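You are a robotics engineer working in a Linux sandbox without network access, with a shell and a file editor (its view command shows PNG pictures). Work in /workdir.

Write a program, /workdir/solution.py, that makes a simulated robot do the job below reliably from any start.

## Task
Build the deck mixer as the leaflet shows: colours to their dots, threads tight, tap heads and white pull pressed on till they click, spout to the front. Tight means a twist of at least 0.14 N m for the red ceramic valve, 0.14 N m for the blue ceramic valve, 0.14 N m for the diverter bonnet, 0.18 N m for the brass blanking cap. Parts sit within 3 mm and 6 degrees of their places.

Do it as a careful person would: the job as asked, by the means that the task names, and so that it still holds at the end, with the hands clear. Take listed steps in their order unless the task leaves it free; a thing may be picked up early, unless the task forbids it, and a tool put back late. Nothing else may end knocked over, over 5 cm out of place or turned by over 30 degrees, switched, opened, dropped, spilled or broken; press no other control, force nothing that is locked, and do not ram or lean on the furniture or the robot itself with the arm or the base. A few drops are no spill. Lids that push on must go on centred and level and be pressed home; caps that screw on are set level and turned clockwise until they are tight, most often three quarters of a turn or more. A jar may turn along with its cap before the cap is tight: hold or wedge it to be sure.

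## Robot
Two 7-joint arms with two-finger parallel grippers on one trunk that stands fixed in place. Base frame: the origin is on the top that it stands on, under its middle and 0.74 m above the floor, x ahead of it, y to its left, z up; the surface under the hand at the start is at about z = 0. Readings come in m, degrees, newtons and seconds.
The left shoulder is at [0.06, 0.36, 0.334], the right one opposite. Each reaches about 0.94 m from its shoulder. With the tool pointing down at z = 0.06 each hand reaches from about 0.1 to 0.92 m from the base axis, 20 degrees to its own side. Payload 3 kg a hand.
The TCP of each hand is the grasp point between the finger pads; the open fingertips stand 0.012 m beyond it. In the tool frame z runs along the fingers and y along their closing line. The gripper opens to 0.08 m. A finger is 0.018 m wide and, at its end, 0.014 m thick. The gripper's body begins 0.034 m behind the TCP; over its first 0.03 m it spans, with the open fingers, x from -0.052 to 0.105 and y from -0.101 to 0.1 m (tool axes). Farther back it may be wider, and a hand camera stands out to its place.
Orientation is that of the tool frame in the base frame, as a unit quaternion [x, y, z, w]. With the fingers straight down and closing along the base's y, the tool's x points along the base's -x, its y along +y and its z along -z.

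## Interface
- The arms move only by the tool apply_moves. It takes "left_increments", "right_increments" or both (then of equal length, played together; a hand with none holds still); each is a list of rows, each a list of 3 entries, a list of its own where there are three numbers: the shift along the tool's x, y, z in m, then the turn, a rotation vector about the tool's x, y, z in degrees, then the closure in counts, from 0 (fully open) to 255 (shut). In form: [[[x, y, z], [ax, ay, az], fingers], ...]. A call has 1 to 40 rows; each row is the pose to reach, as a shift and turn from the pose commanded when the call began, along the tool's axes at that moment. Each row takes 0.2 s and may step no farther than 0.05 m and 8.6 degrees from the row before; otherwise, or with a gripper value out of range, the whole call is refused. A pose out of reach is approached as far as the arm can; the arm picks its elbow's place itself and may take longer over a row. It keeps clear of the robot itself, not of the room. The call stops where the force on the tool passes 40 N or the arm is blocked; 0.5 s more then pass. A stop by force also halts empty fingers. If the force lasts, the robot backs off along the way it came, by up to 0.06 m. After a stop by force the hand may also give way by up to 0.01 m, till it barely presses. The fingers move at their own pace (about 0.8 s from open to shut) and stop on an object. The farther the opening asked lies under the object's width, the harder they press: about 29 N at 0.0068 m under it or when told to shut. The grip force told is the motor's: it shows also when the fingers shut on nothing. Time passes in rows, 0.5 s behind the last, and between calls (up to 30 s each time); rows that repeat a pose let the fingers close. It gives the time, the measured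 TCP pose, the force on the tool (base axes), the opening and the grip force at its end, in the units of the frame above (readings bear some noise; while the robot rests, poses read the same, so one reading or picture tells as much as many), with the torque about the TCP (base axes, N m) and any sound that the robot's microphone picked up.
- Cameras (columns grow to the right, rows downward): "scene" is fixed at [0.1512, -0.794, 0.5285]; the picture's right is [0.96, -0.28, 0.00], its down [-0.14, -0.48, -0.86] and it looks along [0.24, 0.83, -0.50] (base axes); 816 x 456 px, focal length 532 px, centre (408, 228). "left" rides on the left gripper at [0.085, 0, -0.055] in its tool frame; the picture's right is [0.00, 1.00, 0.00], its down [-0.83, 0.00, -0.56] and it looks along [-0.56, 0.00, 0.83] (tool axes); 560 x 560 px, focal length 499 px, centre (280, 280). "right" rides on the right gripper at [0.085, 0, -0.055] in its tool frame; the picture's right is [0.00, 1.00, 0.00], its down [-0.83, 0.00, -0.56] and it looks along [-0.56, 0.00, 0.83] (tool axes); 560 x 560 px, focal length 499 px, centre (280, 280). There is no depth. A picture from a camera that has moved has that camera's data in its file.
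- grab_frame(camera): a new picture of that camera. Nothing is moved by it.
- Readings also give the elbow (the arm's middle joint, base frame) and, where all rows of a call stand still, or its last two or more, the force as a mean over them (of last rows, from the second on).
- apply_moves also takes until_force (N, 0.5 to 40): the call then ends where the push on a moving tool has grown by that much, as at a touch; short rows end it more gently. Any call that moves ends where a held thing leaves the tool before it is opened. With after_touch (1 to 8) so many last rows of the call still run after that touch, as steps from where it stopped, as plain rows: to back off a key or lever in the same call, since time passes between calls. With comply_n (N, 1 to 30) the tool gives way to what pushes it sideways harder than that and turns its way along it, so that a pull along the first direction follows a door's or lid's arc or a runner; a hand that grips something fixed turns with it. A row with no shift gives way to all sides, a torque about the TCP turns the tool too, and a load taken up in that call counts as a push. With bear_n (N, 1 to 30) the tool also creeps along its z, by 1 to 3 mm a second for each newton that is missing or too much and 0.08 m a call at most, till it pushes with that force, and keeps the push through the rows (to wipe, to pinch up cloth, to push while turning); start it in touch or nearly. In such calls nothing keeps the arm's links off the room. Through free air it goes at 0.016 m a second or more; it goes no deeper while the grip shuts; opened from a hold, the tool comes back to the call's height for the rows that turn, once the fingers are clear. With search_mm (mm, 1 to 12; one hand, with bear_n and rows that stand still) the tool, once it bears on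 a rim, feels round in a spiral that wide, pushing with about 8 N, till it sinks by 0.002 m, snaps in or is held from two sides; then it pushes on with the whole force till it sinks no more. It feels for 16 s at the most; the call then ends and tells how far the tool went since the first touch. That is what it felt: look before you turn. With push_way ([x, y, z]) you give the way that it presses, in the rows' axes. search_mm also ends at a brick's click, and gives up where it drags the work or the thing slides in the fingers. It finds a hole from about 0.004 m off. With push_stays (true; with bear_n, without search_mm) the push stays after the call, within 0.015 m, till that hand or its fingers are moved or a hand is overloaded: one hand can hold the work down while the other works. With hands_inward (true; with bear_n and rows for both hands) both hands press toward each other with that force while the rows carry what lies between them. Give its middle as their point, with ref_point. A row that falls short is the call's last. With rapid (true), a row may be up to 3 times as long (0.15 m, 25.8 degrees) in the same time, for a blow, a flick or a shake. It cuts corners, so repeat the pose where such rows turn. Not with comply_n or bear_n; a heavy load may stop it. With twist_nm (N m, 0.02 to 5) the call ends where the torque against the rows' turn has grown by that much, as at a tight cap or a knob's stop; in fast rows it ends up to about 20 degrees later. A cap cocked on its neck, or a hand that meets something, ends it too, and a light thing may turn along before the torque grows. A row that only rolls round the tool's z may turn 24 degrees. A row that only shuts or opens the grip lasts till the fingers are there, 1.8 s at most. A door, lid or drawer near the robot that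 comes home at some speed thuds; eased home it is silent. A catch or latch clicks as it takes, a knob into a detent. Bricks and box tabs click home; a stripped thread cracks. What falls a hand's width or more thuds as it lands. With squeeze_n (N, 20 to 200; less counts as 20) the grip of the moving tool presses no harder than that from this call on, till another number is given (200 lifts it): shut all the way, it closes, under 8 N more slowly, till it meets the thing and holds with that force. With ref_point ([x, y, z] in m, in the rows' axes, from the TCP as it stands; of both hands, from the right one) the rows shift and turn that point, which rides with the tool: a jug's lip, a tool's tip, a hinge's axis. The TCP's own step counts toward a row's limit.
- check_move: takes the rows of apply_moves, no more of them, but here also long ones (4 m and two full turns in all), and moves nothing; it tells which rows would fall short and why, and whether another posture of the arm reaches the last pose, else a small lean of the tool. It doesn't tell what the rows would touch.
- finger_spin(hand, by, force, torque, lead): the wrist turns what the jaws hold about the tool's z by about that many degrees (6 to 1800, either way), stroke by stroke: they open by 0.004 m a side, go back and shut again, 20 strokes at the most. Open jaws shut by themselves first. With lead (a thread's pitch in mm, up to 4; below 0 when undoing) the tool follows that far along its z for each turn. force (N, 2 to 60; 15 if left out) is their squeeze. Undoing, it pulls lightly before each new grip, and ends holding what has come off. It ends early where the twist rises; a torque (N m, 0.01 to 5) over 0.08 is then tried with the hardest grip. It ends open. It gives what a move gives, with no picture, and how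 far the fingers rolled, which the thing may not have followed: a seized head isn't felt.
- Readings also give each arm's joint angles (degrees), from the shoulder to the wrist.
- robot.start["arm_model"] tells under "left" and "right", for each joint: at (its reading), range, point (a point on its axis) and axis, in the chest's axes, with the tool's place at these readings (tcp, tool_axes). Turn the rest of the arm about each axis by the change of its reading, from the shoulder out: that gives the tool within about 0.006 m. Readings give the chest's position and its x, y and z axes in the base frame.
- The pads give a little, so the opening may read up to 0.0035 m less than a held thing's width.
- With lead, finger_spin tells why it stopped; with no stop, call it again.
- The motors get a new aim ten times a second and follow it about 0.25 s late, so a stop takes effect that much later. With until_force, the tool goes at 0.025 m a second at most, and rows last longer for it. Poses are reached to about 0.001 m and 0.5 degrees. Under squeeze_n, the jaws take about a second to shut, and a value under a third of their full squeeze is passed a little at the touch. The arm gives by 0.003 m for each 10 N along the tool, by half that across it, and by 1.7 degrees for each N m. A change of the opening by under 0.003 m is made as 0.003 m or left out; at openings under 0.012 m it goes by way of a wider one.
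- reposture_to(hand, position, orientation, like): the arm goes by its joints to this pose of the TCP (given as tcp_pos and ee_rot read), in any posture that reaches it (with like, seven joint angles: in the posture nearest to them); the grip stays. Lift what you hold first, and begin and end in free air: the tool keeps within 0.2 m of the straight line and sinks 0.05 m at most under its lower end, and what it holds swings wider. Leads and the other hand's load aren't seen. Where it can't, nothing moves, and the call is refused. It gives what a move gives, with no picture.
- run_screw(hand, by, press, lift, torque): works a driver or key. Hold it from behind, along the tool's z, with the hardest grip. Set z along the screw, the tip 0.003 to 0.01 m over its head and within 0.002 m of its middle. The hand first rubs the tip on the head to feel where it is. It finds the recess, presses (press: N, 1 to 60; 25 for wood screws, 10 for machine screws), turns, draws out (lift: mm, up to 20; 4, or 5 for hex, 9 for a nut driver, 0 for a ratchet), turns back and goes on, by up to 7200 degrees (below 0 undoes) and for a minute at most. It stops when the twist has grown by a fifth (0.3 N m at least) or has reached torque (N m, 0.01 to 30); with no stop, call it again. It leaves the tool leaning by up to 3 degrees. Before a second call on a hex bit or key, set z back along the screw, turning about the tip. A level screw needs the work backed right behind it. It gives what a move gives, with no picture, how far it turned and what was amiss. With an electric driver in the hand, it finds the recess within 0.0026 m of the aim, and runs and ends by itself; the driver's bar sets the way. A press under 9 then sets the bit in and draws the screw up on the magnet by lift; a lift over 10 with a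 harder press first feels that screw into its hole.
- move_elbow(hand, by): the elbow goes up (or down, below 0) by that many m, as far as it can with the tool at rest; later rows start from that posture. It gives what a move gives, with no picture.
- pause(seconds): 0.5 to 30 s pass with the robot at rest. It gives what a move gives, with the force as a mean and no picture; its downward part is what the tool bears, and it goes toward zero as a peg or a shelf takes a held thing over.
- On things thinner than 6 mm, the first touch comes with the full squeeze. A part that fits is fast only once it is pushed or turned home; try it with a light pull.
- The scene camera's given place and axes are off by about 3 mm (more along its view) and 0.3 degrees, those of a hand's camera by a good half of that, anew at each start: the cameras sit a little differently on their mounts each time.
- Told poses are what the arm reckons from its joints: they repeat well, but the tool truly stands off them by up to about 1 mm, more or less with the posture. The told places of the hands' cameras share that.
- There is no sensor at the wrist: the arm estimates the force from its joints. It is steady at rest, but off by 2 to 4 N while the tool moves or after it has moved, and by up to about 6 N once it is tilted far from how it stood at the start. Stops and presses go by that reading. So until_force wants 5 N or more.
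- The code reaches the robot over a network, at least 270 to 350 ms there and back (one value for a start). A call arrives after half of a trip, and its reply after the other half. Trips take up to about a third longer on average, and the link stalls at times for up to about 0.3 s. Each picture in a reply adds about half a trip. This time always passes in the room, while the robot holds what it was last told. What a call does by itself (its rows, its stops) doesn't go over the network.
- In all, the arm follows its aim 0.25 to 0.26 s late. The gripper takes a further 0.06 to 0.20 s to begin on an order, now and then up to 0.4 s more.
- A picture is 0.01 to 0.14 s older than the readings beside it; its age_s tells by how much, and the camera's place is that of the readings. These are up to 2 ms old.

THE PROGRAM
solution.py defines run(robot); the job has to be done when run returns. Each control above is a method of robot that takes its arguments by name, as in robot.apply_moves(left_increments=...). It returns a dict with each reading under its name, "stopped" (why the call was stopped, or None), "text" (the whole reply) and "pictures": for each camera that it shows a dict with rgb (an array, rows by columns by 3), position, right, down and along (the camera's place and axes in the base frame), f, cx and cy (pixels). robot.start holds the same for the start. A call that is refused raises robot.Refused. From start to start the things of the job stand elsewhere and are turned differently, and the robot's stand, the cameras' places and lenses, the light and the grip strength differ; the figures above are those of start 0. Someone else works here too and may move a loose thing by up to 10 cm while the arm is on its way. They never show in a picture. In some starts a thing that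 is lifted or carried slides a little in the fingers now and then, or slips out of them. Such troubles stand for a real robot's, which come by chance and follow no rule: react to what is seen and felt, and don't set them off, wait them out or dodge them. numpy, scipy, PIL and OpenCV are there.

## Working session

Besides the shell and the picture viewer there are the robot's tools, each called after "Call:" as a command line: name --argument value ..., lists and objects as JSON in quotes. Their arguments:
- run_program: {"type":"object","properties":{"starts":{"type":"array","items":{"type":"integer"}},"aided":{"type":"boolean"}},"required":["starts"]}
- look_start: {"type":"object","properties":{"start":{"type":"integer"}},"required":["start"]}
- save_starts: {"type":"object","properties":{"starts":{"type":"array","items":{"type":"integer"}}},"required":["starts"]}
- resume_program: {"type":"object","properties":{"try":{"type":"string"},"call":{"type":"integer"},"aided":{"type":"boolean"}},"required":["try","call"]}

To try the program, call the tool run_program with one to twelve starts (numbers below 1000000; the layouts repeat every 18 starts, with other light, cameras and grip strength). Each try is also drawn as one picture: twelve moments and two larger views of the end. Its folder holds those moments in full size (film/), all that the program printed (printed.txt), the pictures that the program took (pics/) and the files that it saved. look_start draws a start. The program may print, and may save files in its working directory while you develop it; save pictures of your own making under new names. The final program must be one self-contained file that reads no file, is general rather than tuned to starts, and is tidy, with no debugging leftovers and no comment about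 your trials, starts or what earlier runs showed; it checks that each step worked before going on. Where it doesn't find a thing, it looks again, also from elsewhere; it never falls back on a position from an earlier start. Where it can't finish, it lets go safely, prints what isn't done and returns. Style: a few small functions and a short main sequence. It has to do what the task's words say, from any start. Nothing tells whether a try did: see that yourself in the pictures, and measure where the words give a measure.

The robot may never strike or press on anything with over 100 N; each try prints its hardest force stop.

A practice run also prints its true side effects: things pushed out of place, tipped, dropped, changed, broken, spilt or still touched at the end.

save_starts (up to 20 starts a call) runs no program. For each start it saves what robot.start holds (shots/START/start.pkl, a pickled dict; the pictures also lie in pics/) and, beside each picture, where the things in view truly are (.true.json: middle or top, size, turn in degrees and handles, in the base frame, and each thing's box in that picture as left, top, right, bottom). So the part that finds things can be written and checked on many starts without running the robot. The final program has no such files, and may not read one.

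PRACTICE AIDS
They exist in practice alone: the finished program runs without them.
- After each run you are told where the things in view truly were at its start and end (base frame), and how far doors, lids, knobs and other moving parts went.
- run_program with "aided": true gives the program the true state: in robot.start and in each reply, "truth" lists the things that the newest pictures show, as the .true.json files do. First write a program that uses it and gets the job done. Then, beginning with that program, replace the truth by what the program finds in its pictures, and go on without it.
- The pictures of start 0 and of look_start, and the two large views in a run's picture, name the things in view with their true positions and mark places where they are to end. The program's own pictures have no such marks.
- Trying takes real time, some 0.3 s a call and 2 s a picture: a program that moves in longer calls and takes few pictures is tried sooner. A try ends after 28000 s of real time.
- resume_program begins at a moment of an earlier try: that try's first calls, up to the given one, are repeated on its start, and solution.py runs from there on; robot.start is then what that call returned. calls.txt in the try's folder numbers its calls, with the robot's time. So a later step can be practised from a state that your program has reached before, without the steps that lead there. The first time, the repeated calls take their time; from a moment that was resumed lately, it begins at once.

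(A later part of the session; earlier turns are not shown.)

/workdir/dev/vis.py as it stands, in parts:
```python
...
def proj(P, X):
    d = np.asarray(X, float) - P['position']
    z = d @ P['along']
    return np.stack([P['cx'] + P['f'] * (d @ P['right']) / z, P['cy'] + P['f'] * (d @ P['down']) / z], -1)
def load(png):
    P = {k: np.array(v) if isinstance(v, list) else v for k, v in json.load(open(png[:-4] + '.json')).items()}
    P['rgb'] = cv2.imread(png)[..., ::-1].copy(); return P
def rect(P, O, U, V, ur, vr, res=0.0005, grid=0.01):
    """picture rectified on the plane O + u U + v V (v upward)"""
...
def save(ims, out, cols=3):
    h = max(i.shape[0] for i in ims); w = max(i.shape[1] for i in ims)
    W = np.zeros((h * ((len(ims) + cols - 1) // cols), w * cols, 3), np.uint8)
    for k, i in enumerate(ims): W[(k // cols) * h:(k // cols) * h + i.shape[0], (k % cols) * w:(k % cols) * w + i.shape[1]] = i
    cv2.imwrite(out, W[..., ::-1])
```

Call:
run_program --starts '[8]' --aided true

```text
start 8: the program ran to its end; ended at 383 s after 195 calls; force stops 8, the hardest at 135 N; side effects: none; picture: runs/007_start8/film.png
truly, at the start (base frame, m): chrome mixer body middle [0.317, -0.095, 0.034], turned -90.0 degrees; black seat seal middle [0.165, 0.052, 0.005], turned 67.0 degrees; chrome shroud middle [0.314, 0.129, 0.025], turned -6.0 degrees; black seat seal middle [0.255, -0.28, 0.011], turned -90.0 degrees; chrome shroud middle [0.362, -0.518, 0.019], turned 51.0 degrees; diverter piston middle [0.39, -0.118, 0.028], turned 16.0 degrees; green check valve middle [0.478, -0.314, 0.018], turned 76.0 degrees; swivel spout middle [0.391, -0.4, 0.068], turned -90.0 degrees; red ceramic valve middle [0.255, -0.345, 0.029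], turned -90.0 degrees; red tap head middle [0.33, 0.19, 0.019], turned -90.0 degrees; blue ceramic valve middle [0.255, 0.155, 0.029], turned -90.0 degrees; blue tap head middle [0.255, -0.415, 0.019], turned -90.0 degrees; diverter bonnet middle [0.322, 0.251, 0.014], turned -32.0 degrees; white diverter pull middle [0.429, 0.203, 0.015], turned 141.0 degrees; brass blanking cap middle [0.441, -0.092, 0.017], turned -87.0 degrees; mixer leaflet middle [0.622, -0.072, 0.133], turned -90.0 degrees
truly, at the end (base frame, m): chrome mixer body middle [0.312, -0.092, 0.034], turned -90.0 degrees; black seat seal middle [0.166, 0.052, 0.005], turned 67.0 degrees; chrome shroud middle [0.304, 0.118, 0.025], turned -25.0 degrees; black seat seal middle [0.249, -0.276, 0.011], turned -90.0 degrees; chrome shroud middle [0.362, -0.518, 0.019], turned 51.0 degrees; diverter piston middle [0.385, -0.116, 0.028], turned 11.0 degrees; green check valve middle [0.471, -0.312, 0.018], turned 76.0 degrees; swivel spout middle [0.387, -0.413, 0.069], turned -71.0 degrees; red ceramic valve middle [0.249, -0.341, 0.029], turned -90.0 degrees; red tap head middle [0.336, 0.156, 0.019], turned -114.0 degrees; blue ceramic valve middle [0.29, 0.196, 0.029], turned -92.0 degrees; blue tap head middle [0.248, -0.411, 0.019], turned -91.0 degrees; diverter bonnet middle [0.321, 0.237, 0.014], turned -32.0 degrees; white diverter pull middle [0.427, 0.204, 0.015], turned 140.0 degrees; brass blanking cap middle [0.436, -0.091, 0.017], turned -88.0 degrees; green parts board middle [0.341, -0.092, 0.015], turned -90.0 degrees
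stopped: stopped in row 2 (right hand): the force on the tool passed its limit at 135 N (the readings are from after the stop); the commanded pose is now the measured one
diverter bonnet width 0.0486 0.0 [0.323, 0.2578, 0.0368]
stopped: stopped in row 2 (right hand): the force on the tool passed its limit at 41 N (the readings are from after the stop); the commanded pose is now the measured one
white diverter pull width 0.0206 22.0 [0.4288, 0.2032, 0.0271]
stopped: stopped in row 4 (right hand): the force on the tool passed its limit at 40 N (the readings are from after the stop); the commanded pose is now the measured one
stopped: stopped in row 3 (right hand): the force on the tool passed its limit at 85 N (the readings are from after the stop); the commanded pose is now the measured one
red tap head width 0.0546 0.2 [0.3303, 0.1911, 0.0438]
blue ceramic valve width 0.0 16.5 [0.255, 0.1547, 0.0501]
stopped: stopped in row 5 (right hand): the force on the tool passed its limit at 40 N (the readings are from after the stop); the commanded pose is now the measured one
chrome shroud width 0.0164 2.3 [0.3147, 0.1301, 0.0551]
stopped: stopped in row 2 (right hand): the force on the tool passed its limit at 41 N (the readings are from after the stop); the commanded pose is now the measured one
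black seat seal width 0.0203 22.1 [0.1646, 0.0521, 0.0139]
brass blanking cap width 0.0333 22.2 [0.4407, -0.0918, 0.0296]
diverter piston width 0.0077 28.9 [0.3912, -0.1183, 0.0521]
green check valve width 0.0136 23.0 [0.4785, -0.3132, 0.0327]
swivel spout width 0.0357 21.2 [0.4027, -0.4022, 0.1266]
stopped: stopped in row 3 (right hand): the held thing left the tool; the commanded pose is now the measured one
stopped: stopped in row 5 (right hand): the force on the tool passed its limit at 48 N (the readings are from after the stop); the commanded pose is now the measured one
stopped: stopped in row 2 (right hand): the force on the tool passed its limit at 65 N (the readings are from after the stop); the commanded pose is now the measured one
```

```bash
cd /workdir; head -30 runs/007_start8/calls.txt; python3 - <<'E'
import sys; sys.path.insert(0,'dev')
from vis import *
L=pickle.load(open('runs/007_start8/log.pkl','rb'))
ims=[cv2.resize(l[1]['rgb'],(380,380)) for l in L]+[cv2.resize(l[2]['rgb'],(380,380)) for l in L]
for l in L: print(l[0], l[1]['position'], l[1]['along'])
save(ims,'/tmp/a.png',5)
E
```

```text
1 1.1 s apply_moves
2 2.5 s apply_moves
3 6.1 s apply_moves
4 7.7 s apply_moves
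5 10.2 s reposture_to
6 12.8 s reposture_to
7 14.9 s apply_moves
8 15.2 s grab_frame
9 17.4 s apply_moves
10 18.6 s apply_moves
11 21.3 s apply_moves
12 21.6 s grab_frame
13 25.3 s reposture_to
14 29.2 s reposture_to
15 29.6 s grab_frame
16 32.2 s apply_moves
17 32.5 s grab_frame
18 35.9 s reposture_to
19 38.1 s reposture_to
20 41.7 s reposture_to
21 43.8 s apply_moves
22 45.6 s apply_moves
23 46.8 s apply_moves
24 48.7 s apply_moves
25 50.1 s reposture_to
26 52.2 s apply_moves
27 52.5 s grab_frame
28 54.7 s apply_moves
29 57.8 s apply_moves
30 60.4 s apply_moves
diverter bonnet [0.2361 0.2512 0.1304] [ 5.658e-01  4.000e-04 -8.246e-01]
white diverter pull [0.3433 0.203  0.1328] [ 5.636e-01  3.000e-04 -8.261e-01]
red tap head [0.2448 0.1897 0.1409] [ 5.652e-01 -7.000e-04 -8.249e-01]
blue ceramic valve [0.1704 0.155  0.156 ] [ 0.562   0.001  -0.8271]
chrome shroud [0.2288 0.1278 0.1516] [ 0.5619  0.0028 -0.8272]
black seat seal [ 0.1653 -0.0332  0.1192] [ 0.0035  0.5656 -0.8247]
brass blanking cap [ 0.3548 -0.0918  0.1362] [ 0.5655  0.0012 -0.8248]
diverter piston [ 0.304  -0.1185  0.1574] [ 5.616e-01 -6.000e-04 -8.275e-01]
green check valve [ 0.3922 -0.3145  0.1384] [ 0.5637  0.0023 -0.8259]
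swivel spout [ 0.3397 -0.4605  0.2308] [ 0.4023  0.3964 -0.8252]
```

View /tmp/a.png

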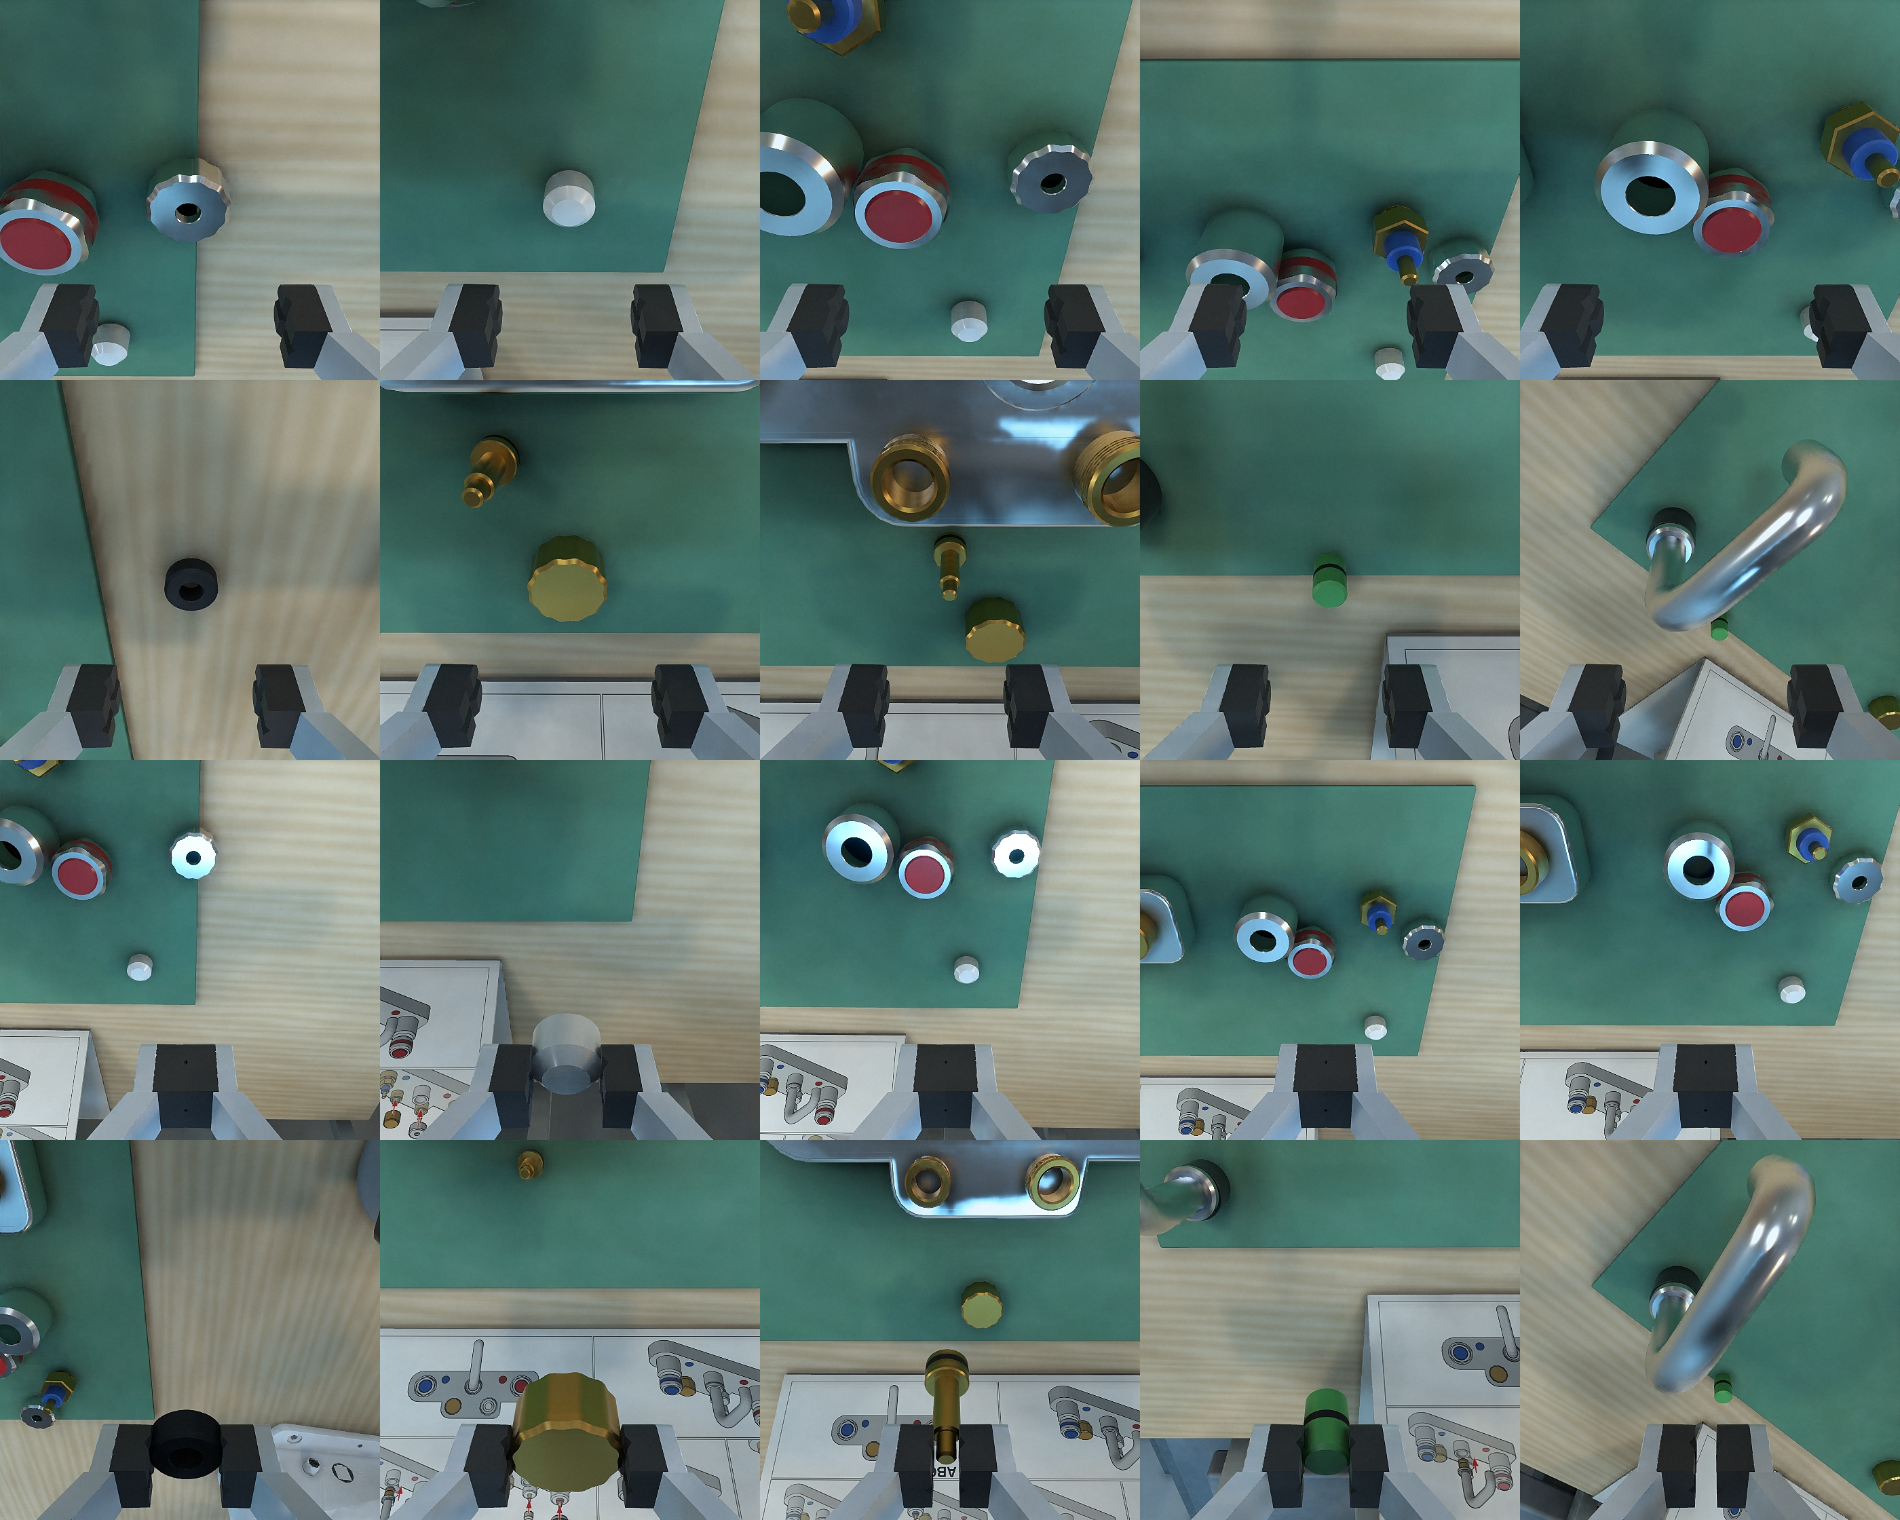

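```bash
cd /workdir; python3 - <<'E'
import sys; sys.path.insert(0,'dev')
from vis import *
L=pickle.load(open('runs/007_start8/log.pkl','rb'))
ims=[];im2=[]
for l in L:
    if l[0] in ('diverter bonnet','red tap head','chrome shroud','swivel spout'): continue
    P,(p,R)=l[3],l[4]
    ims.append(rect(P,p,[1,0,0],[0,0,1],(-0.0225,0.0225),(-0.05,0.01),0.000125,0.002))
    P,(p,R)=l[5],l[6]
    im2.append(rect(P,p,[1,0,0],[0,0,1],(-0.0225,0.0225),(-0.04,0.02),0.000125,0))
save([ims[i] for i in (0,2,3,4,5)]+[im2[i] for i in (0,2,3,4,5)]+[cv2.resize(L[4][1]['rgb'][400:560,20:140],(360,480),interpolation=cv2.INTER_CUBIC), cv2.resize(L[4][2]['rgb'][400:560,210:330],(360,480),interpolation=cv2.INTER_CUBIC), cv2.resize(L[8][1]['rgb'][400:560,100:220],(360,480),interpolation=cv2.INTER_CUBIC)],'/tmp/a.png',5)
E
```

```text
(no output)
```

View /tmp/a.png

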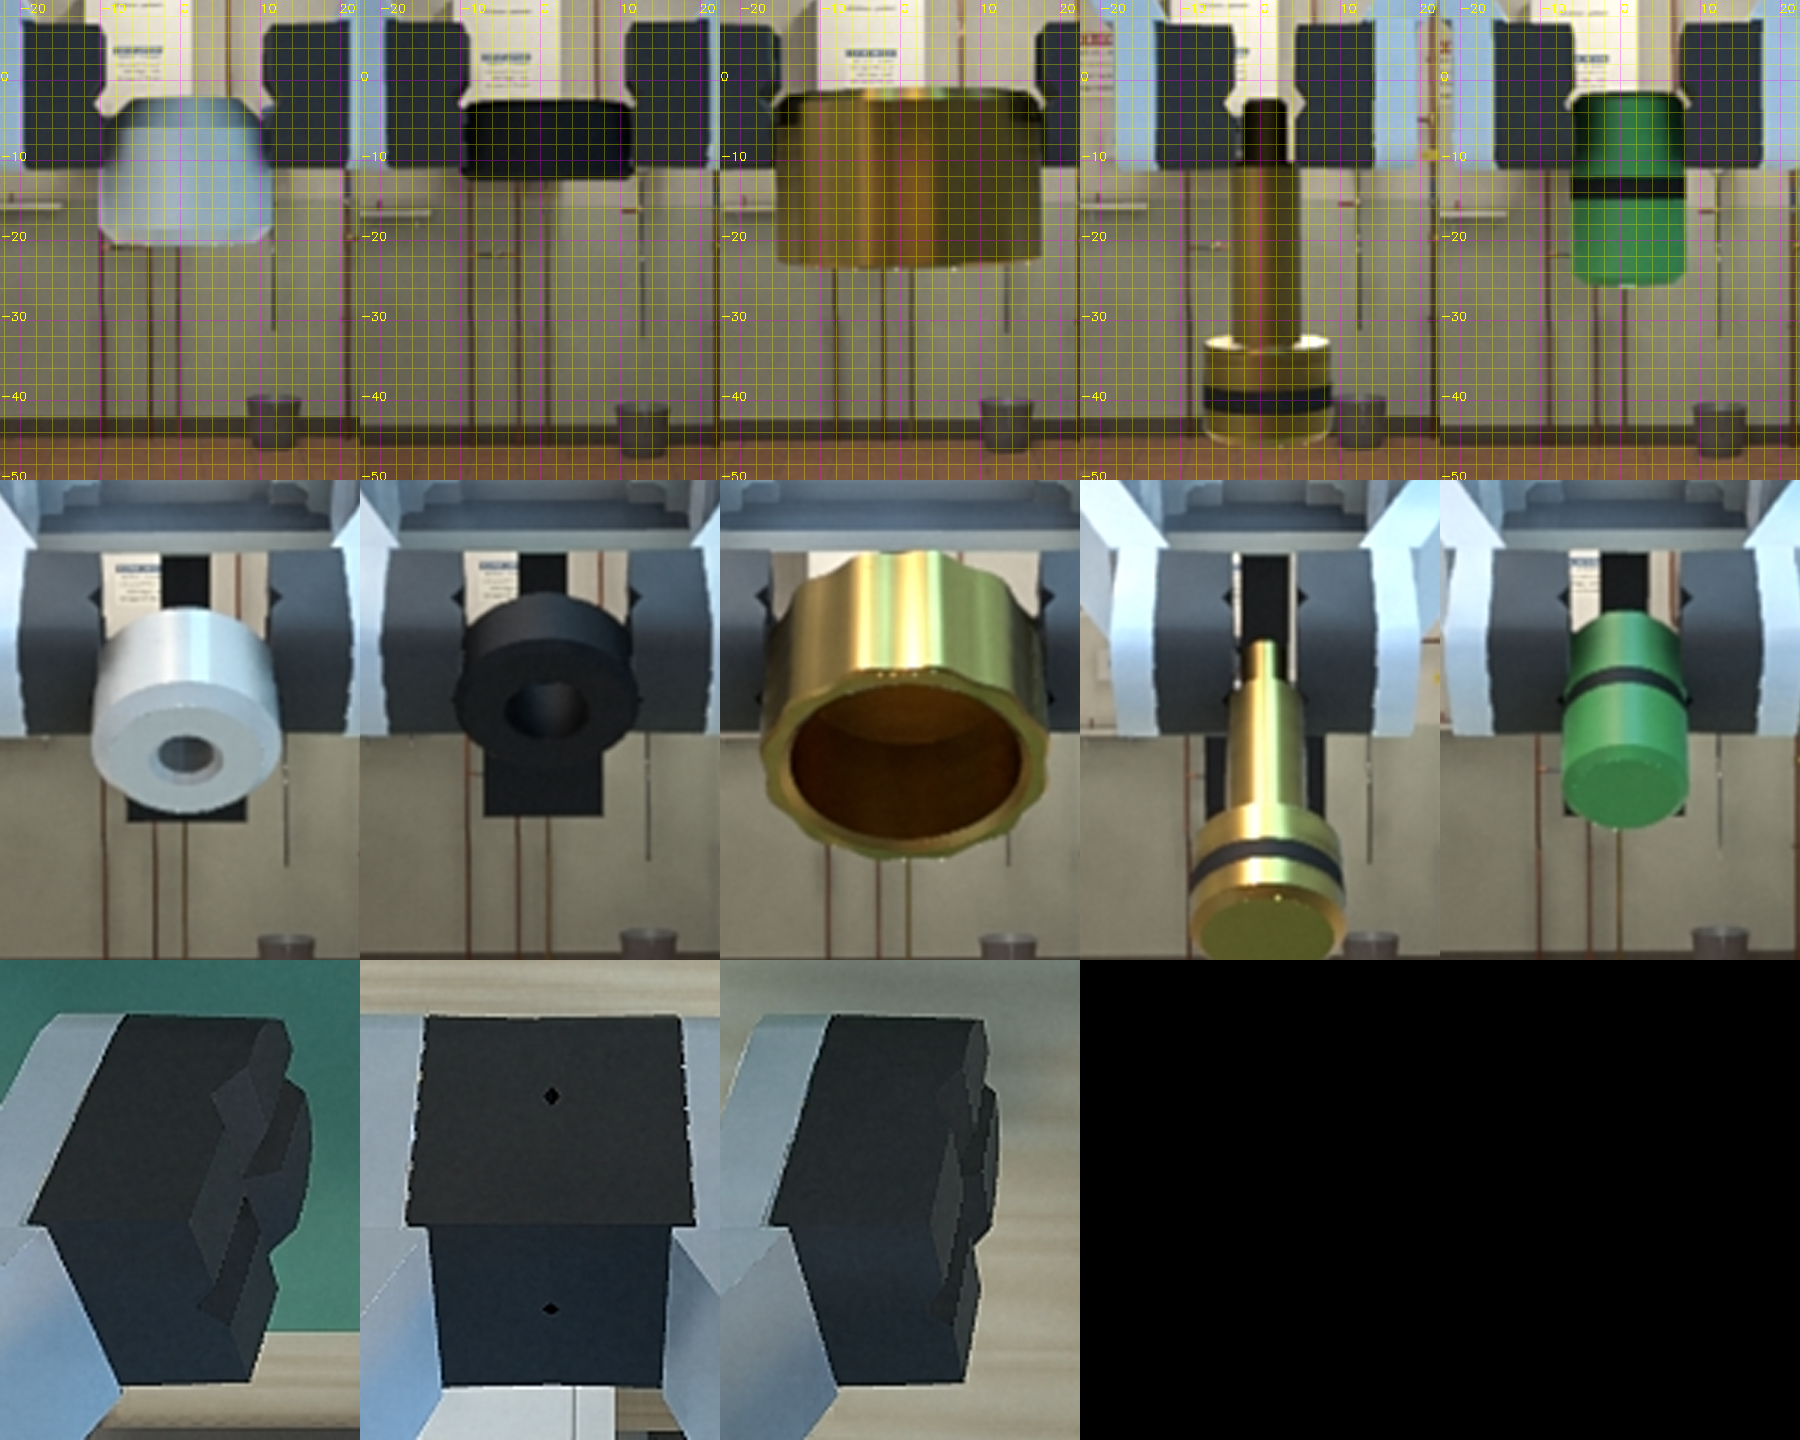

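```bash
cd /workdir; cat > dev/m1.py <<'E'
import sys; sys.path.insert(0,'dev')
from vis import *
from scipy.optimize import least_squares
from scipy.ndimage import map_coordinates
from scipy.spatial.transform import Rotation as Rot
np.set_printoptions(precision=2,suppress=True,linewidth=200)
Ps=[load(f'runs/003_start0/pics/{n:03d}_right.png') for n in (19,21,24,26,29,31)]
ims=[]
O=np.array([0.2955,-0.037,0])
for P,z,u in ((Ps[2],0.055,0.1),(Ps[1],0.061,0),(Ps[0],0.055,-0.1)):
    ims.append(rect(P,O+[0,0,z],[0,-1,0],[1,0,0],(-u-0.06,-u+0.06),(-0.04,0.075),0.0002,0.005))
for P,x,u in ((Ps[5],0,0.1),(Ps[4],0,0),(Ps[3],0.048,-0.03)):
    ims.append(rect(P,O+[x,0,0],[0,-1,0],[0,0,1],(-u-0.06,-u+0.06),(-0.02,0.095),0.0002,0.005))
save(ims,'/tmp/a.png',3)
E
python3 dev/m1.py
```

```text
(no output)
```

View /tmp/a.png

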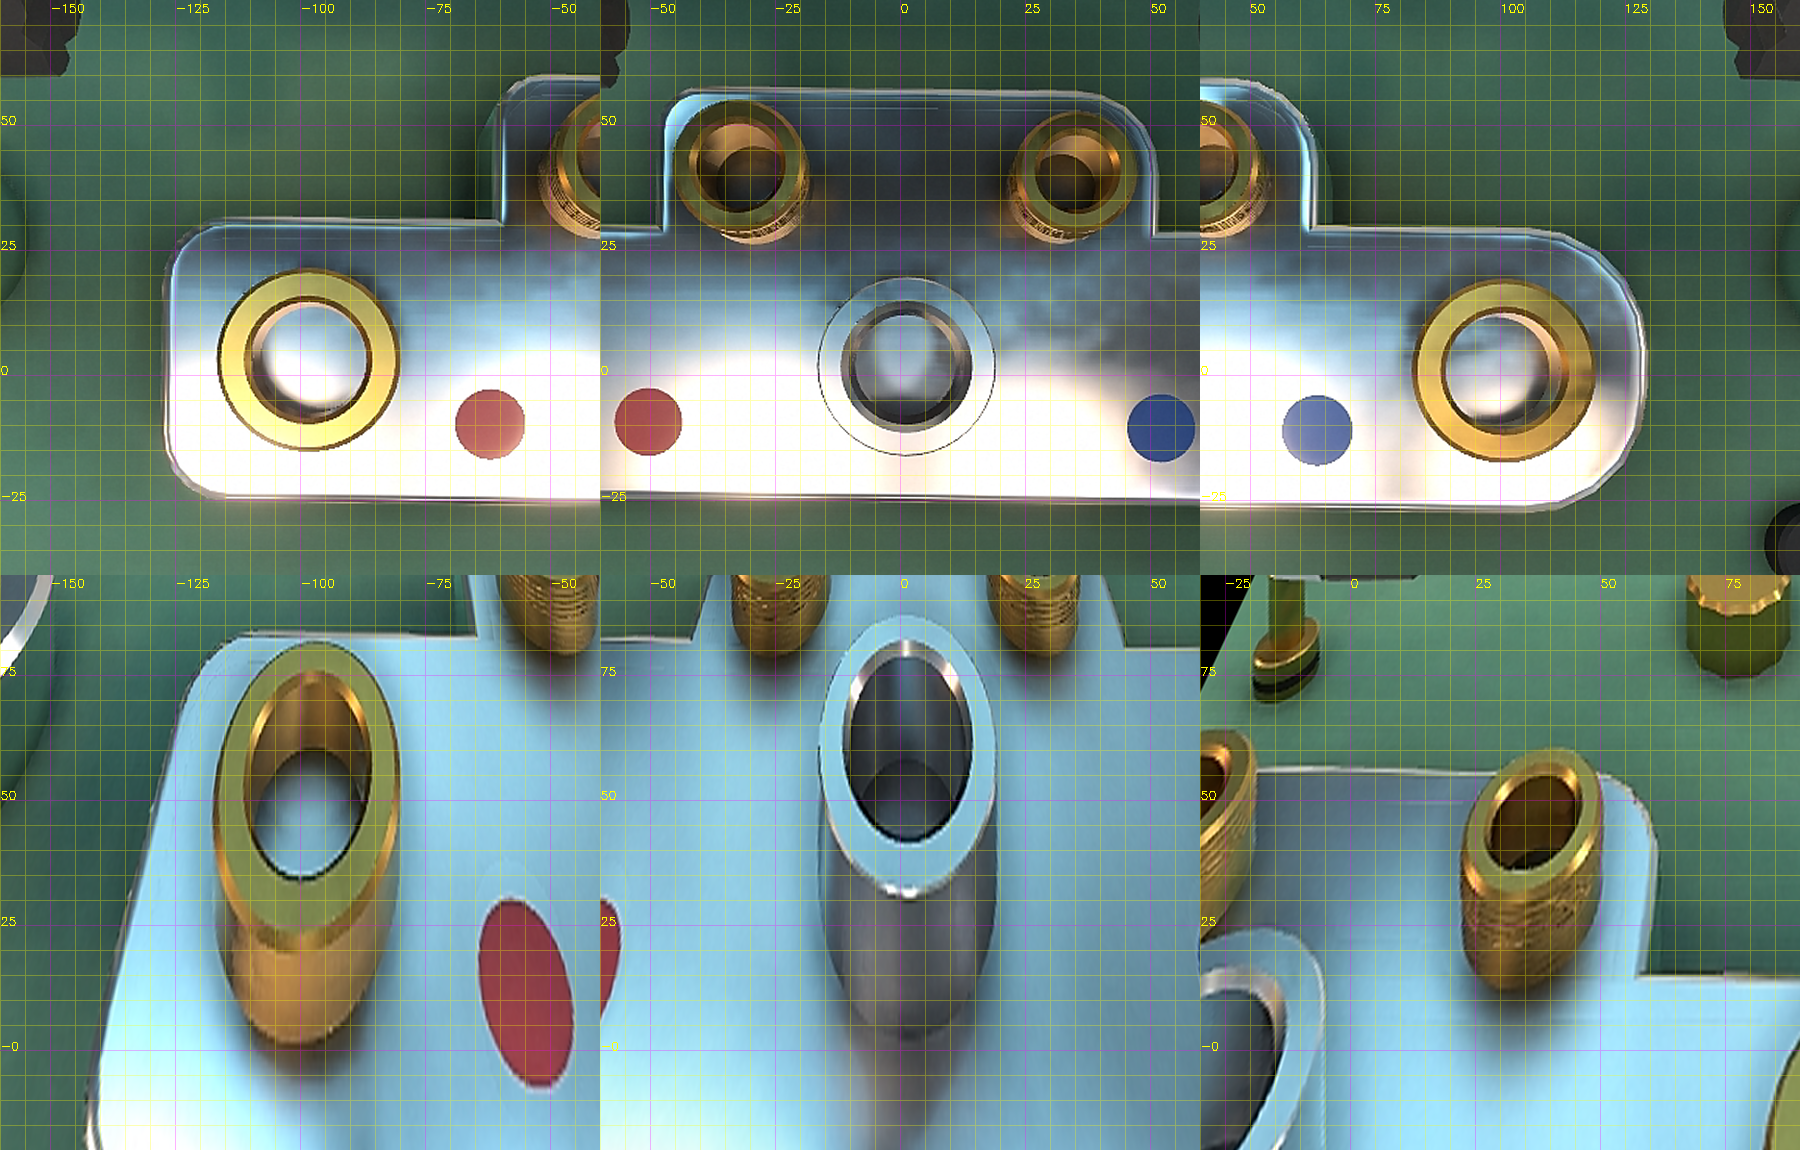

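```bash
cd /workdir; cat > dev/m2.py <<'E'
import sys; sys.path.insert(0,'dev')
from vis import *
from scipy.optimize import least_squares
from scipy.ndimage import map_coordinates, gaussian_filter
from scipy.spatial.transform import Rotation as Rot
np.set_printoptions(precision=2,suppress=True,linewidth=200)
Ps=[load(f'runs/003_start0/pics/{n:03d}_right.png') for n in (19,21,24,26,29,31)]
for P in Ps: P['sm']=gaussian_filter(P['rgb'].astype(float),(0.7,0.7,0))
# features: x,y,z,r1,r2 (mm, base frame)
F={'red':[298.5,64.5,52,17,12.3],'blue':[296.5,-137.5,52,17,12.3],'mid':[297.2,-37.5,61,16.8,13],'div':[338,-2.5,57,12.3,9.6],'chk':[336.8,-72.5,57,11.8,8.8],'rd':[284.5,25,34,8],'bd':[283,-99.5,34,8]}
th=np.linspace(0,2*np.pi,90,endpoint=False)
def pts(P,f,r): return proj(P,(np.array(f[:3])+r*np.c_[np.cos(th),np.sin(th),0*th])/1000)-0.5
def match(P,f,r,rng):
    u=pts(P,f,r); n=pts(P,f,r+0.1)-u; t=np.roll(u,-1,0)-np.roll(u,1,0); n=np.c_[t[:,1],-t[:,0]]; n/=np.linalg.norm(n,axis=1)[:,None]
    s=np.arange(-rng,rng+.01,0.25); X=u[:,None]+s[None,:,None]*n[:,None]
    v=np.stack([map_coordinates(P['sm'][...,c],[X[...,1],X[...,0]],order=1) for c in range(3)],-1)
    g=np.linalg.norm(np.gradient(v,axis=1),axis=2)*4*np.exp(-0.5*(s/rng/1.2)**2); k=g.argmax(1)
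    ok=(g.max(1)>6)&(k>0)&(k<len(s)-1)&(u.min(1)>6)&(u.max(1)<554)
    return u+s[k][:,None]*n,n,ok
for name,f in F.items():
    f=np.array(f,float)
    for rng in (8,6,4,3,2,2,2):
        M=[(P,j,match(P,f,f[j],rng)) for P in Ps for j in range(3,len(f))]
        res=lambda f: np.concatenate([((pts(P,f,f[j])-m[0])*m[1]).sum(1)[m[2]] for P,j,m in M])
        f=least_squares(res,f,loss='cauchy',f_scale=1).x
    print(name,f,np.median(abs(res(f)))); F[name]=f
ims=[]
for P in Ps:
    im=P['rgb'].copy()
    for f in F.values():
        for r in f[3:]:
            for u in pts(P,f,r)[::2]:
                if 0<u[0]<559 and 0<u[1]<559: im[int(round(u[1])),int(round(u[0]))]=(255,0,255)
    ims.append(im)
save(ims,'/tmp/a.png')
u=F['red'][:2]-F['blue'][:2]; print(np.linalg.norm(u)); u/=np.linalg.norm(u); v=np.array([u[1],-u[0]]); o=(F['red'][:2]+F['blue'][:2])/2
for n,f in F.items(): print(n,np.array([(f[:2]-o)@v,(f[:2]-o)@u,*f[2:]]))
E
python3 dev/m2.py
```

```text
red [297.85  61.77  52.17  18.49  12.43] 0.7283454676649026
blue [ 295.68 -138.4    51.96   18.57   12.41] 0.7125316120701792
mid [297.58 -38.33  60.96  17.78  13.24] 0.49529751709745007
div [339.67  -2.76  53.04  14.04   8.95] 0.4667418673399574
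chk [336.43 -72.79  53.4   11.13   9.63] 0.7537571613034306
rd [284.2   21.87  36.5    7.89] 0.24850259723217472
bd [282.87 -98.16  36.52   7.92] 0.2550534132767734
200.18371675372535
red [  0.   100.09  52.17  18.49  12.43]
blue [  -0.   -100.09   51.96   18.57   12.41]
mid [ 0.81 -0.01 60.96 17.78 13.24]
div [42.52 36.01 53.04 14.04  8.95]
chk [ 40.04 -34.05  53.4   11.13   9.63]
rd [-13.22  60.04  36.5    7.89]
bd [-13.24 -59.99  36.52   7.92]
```

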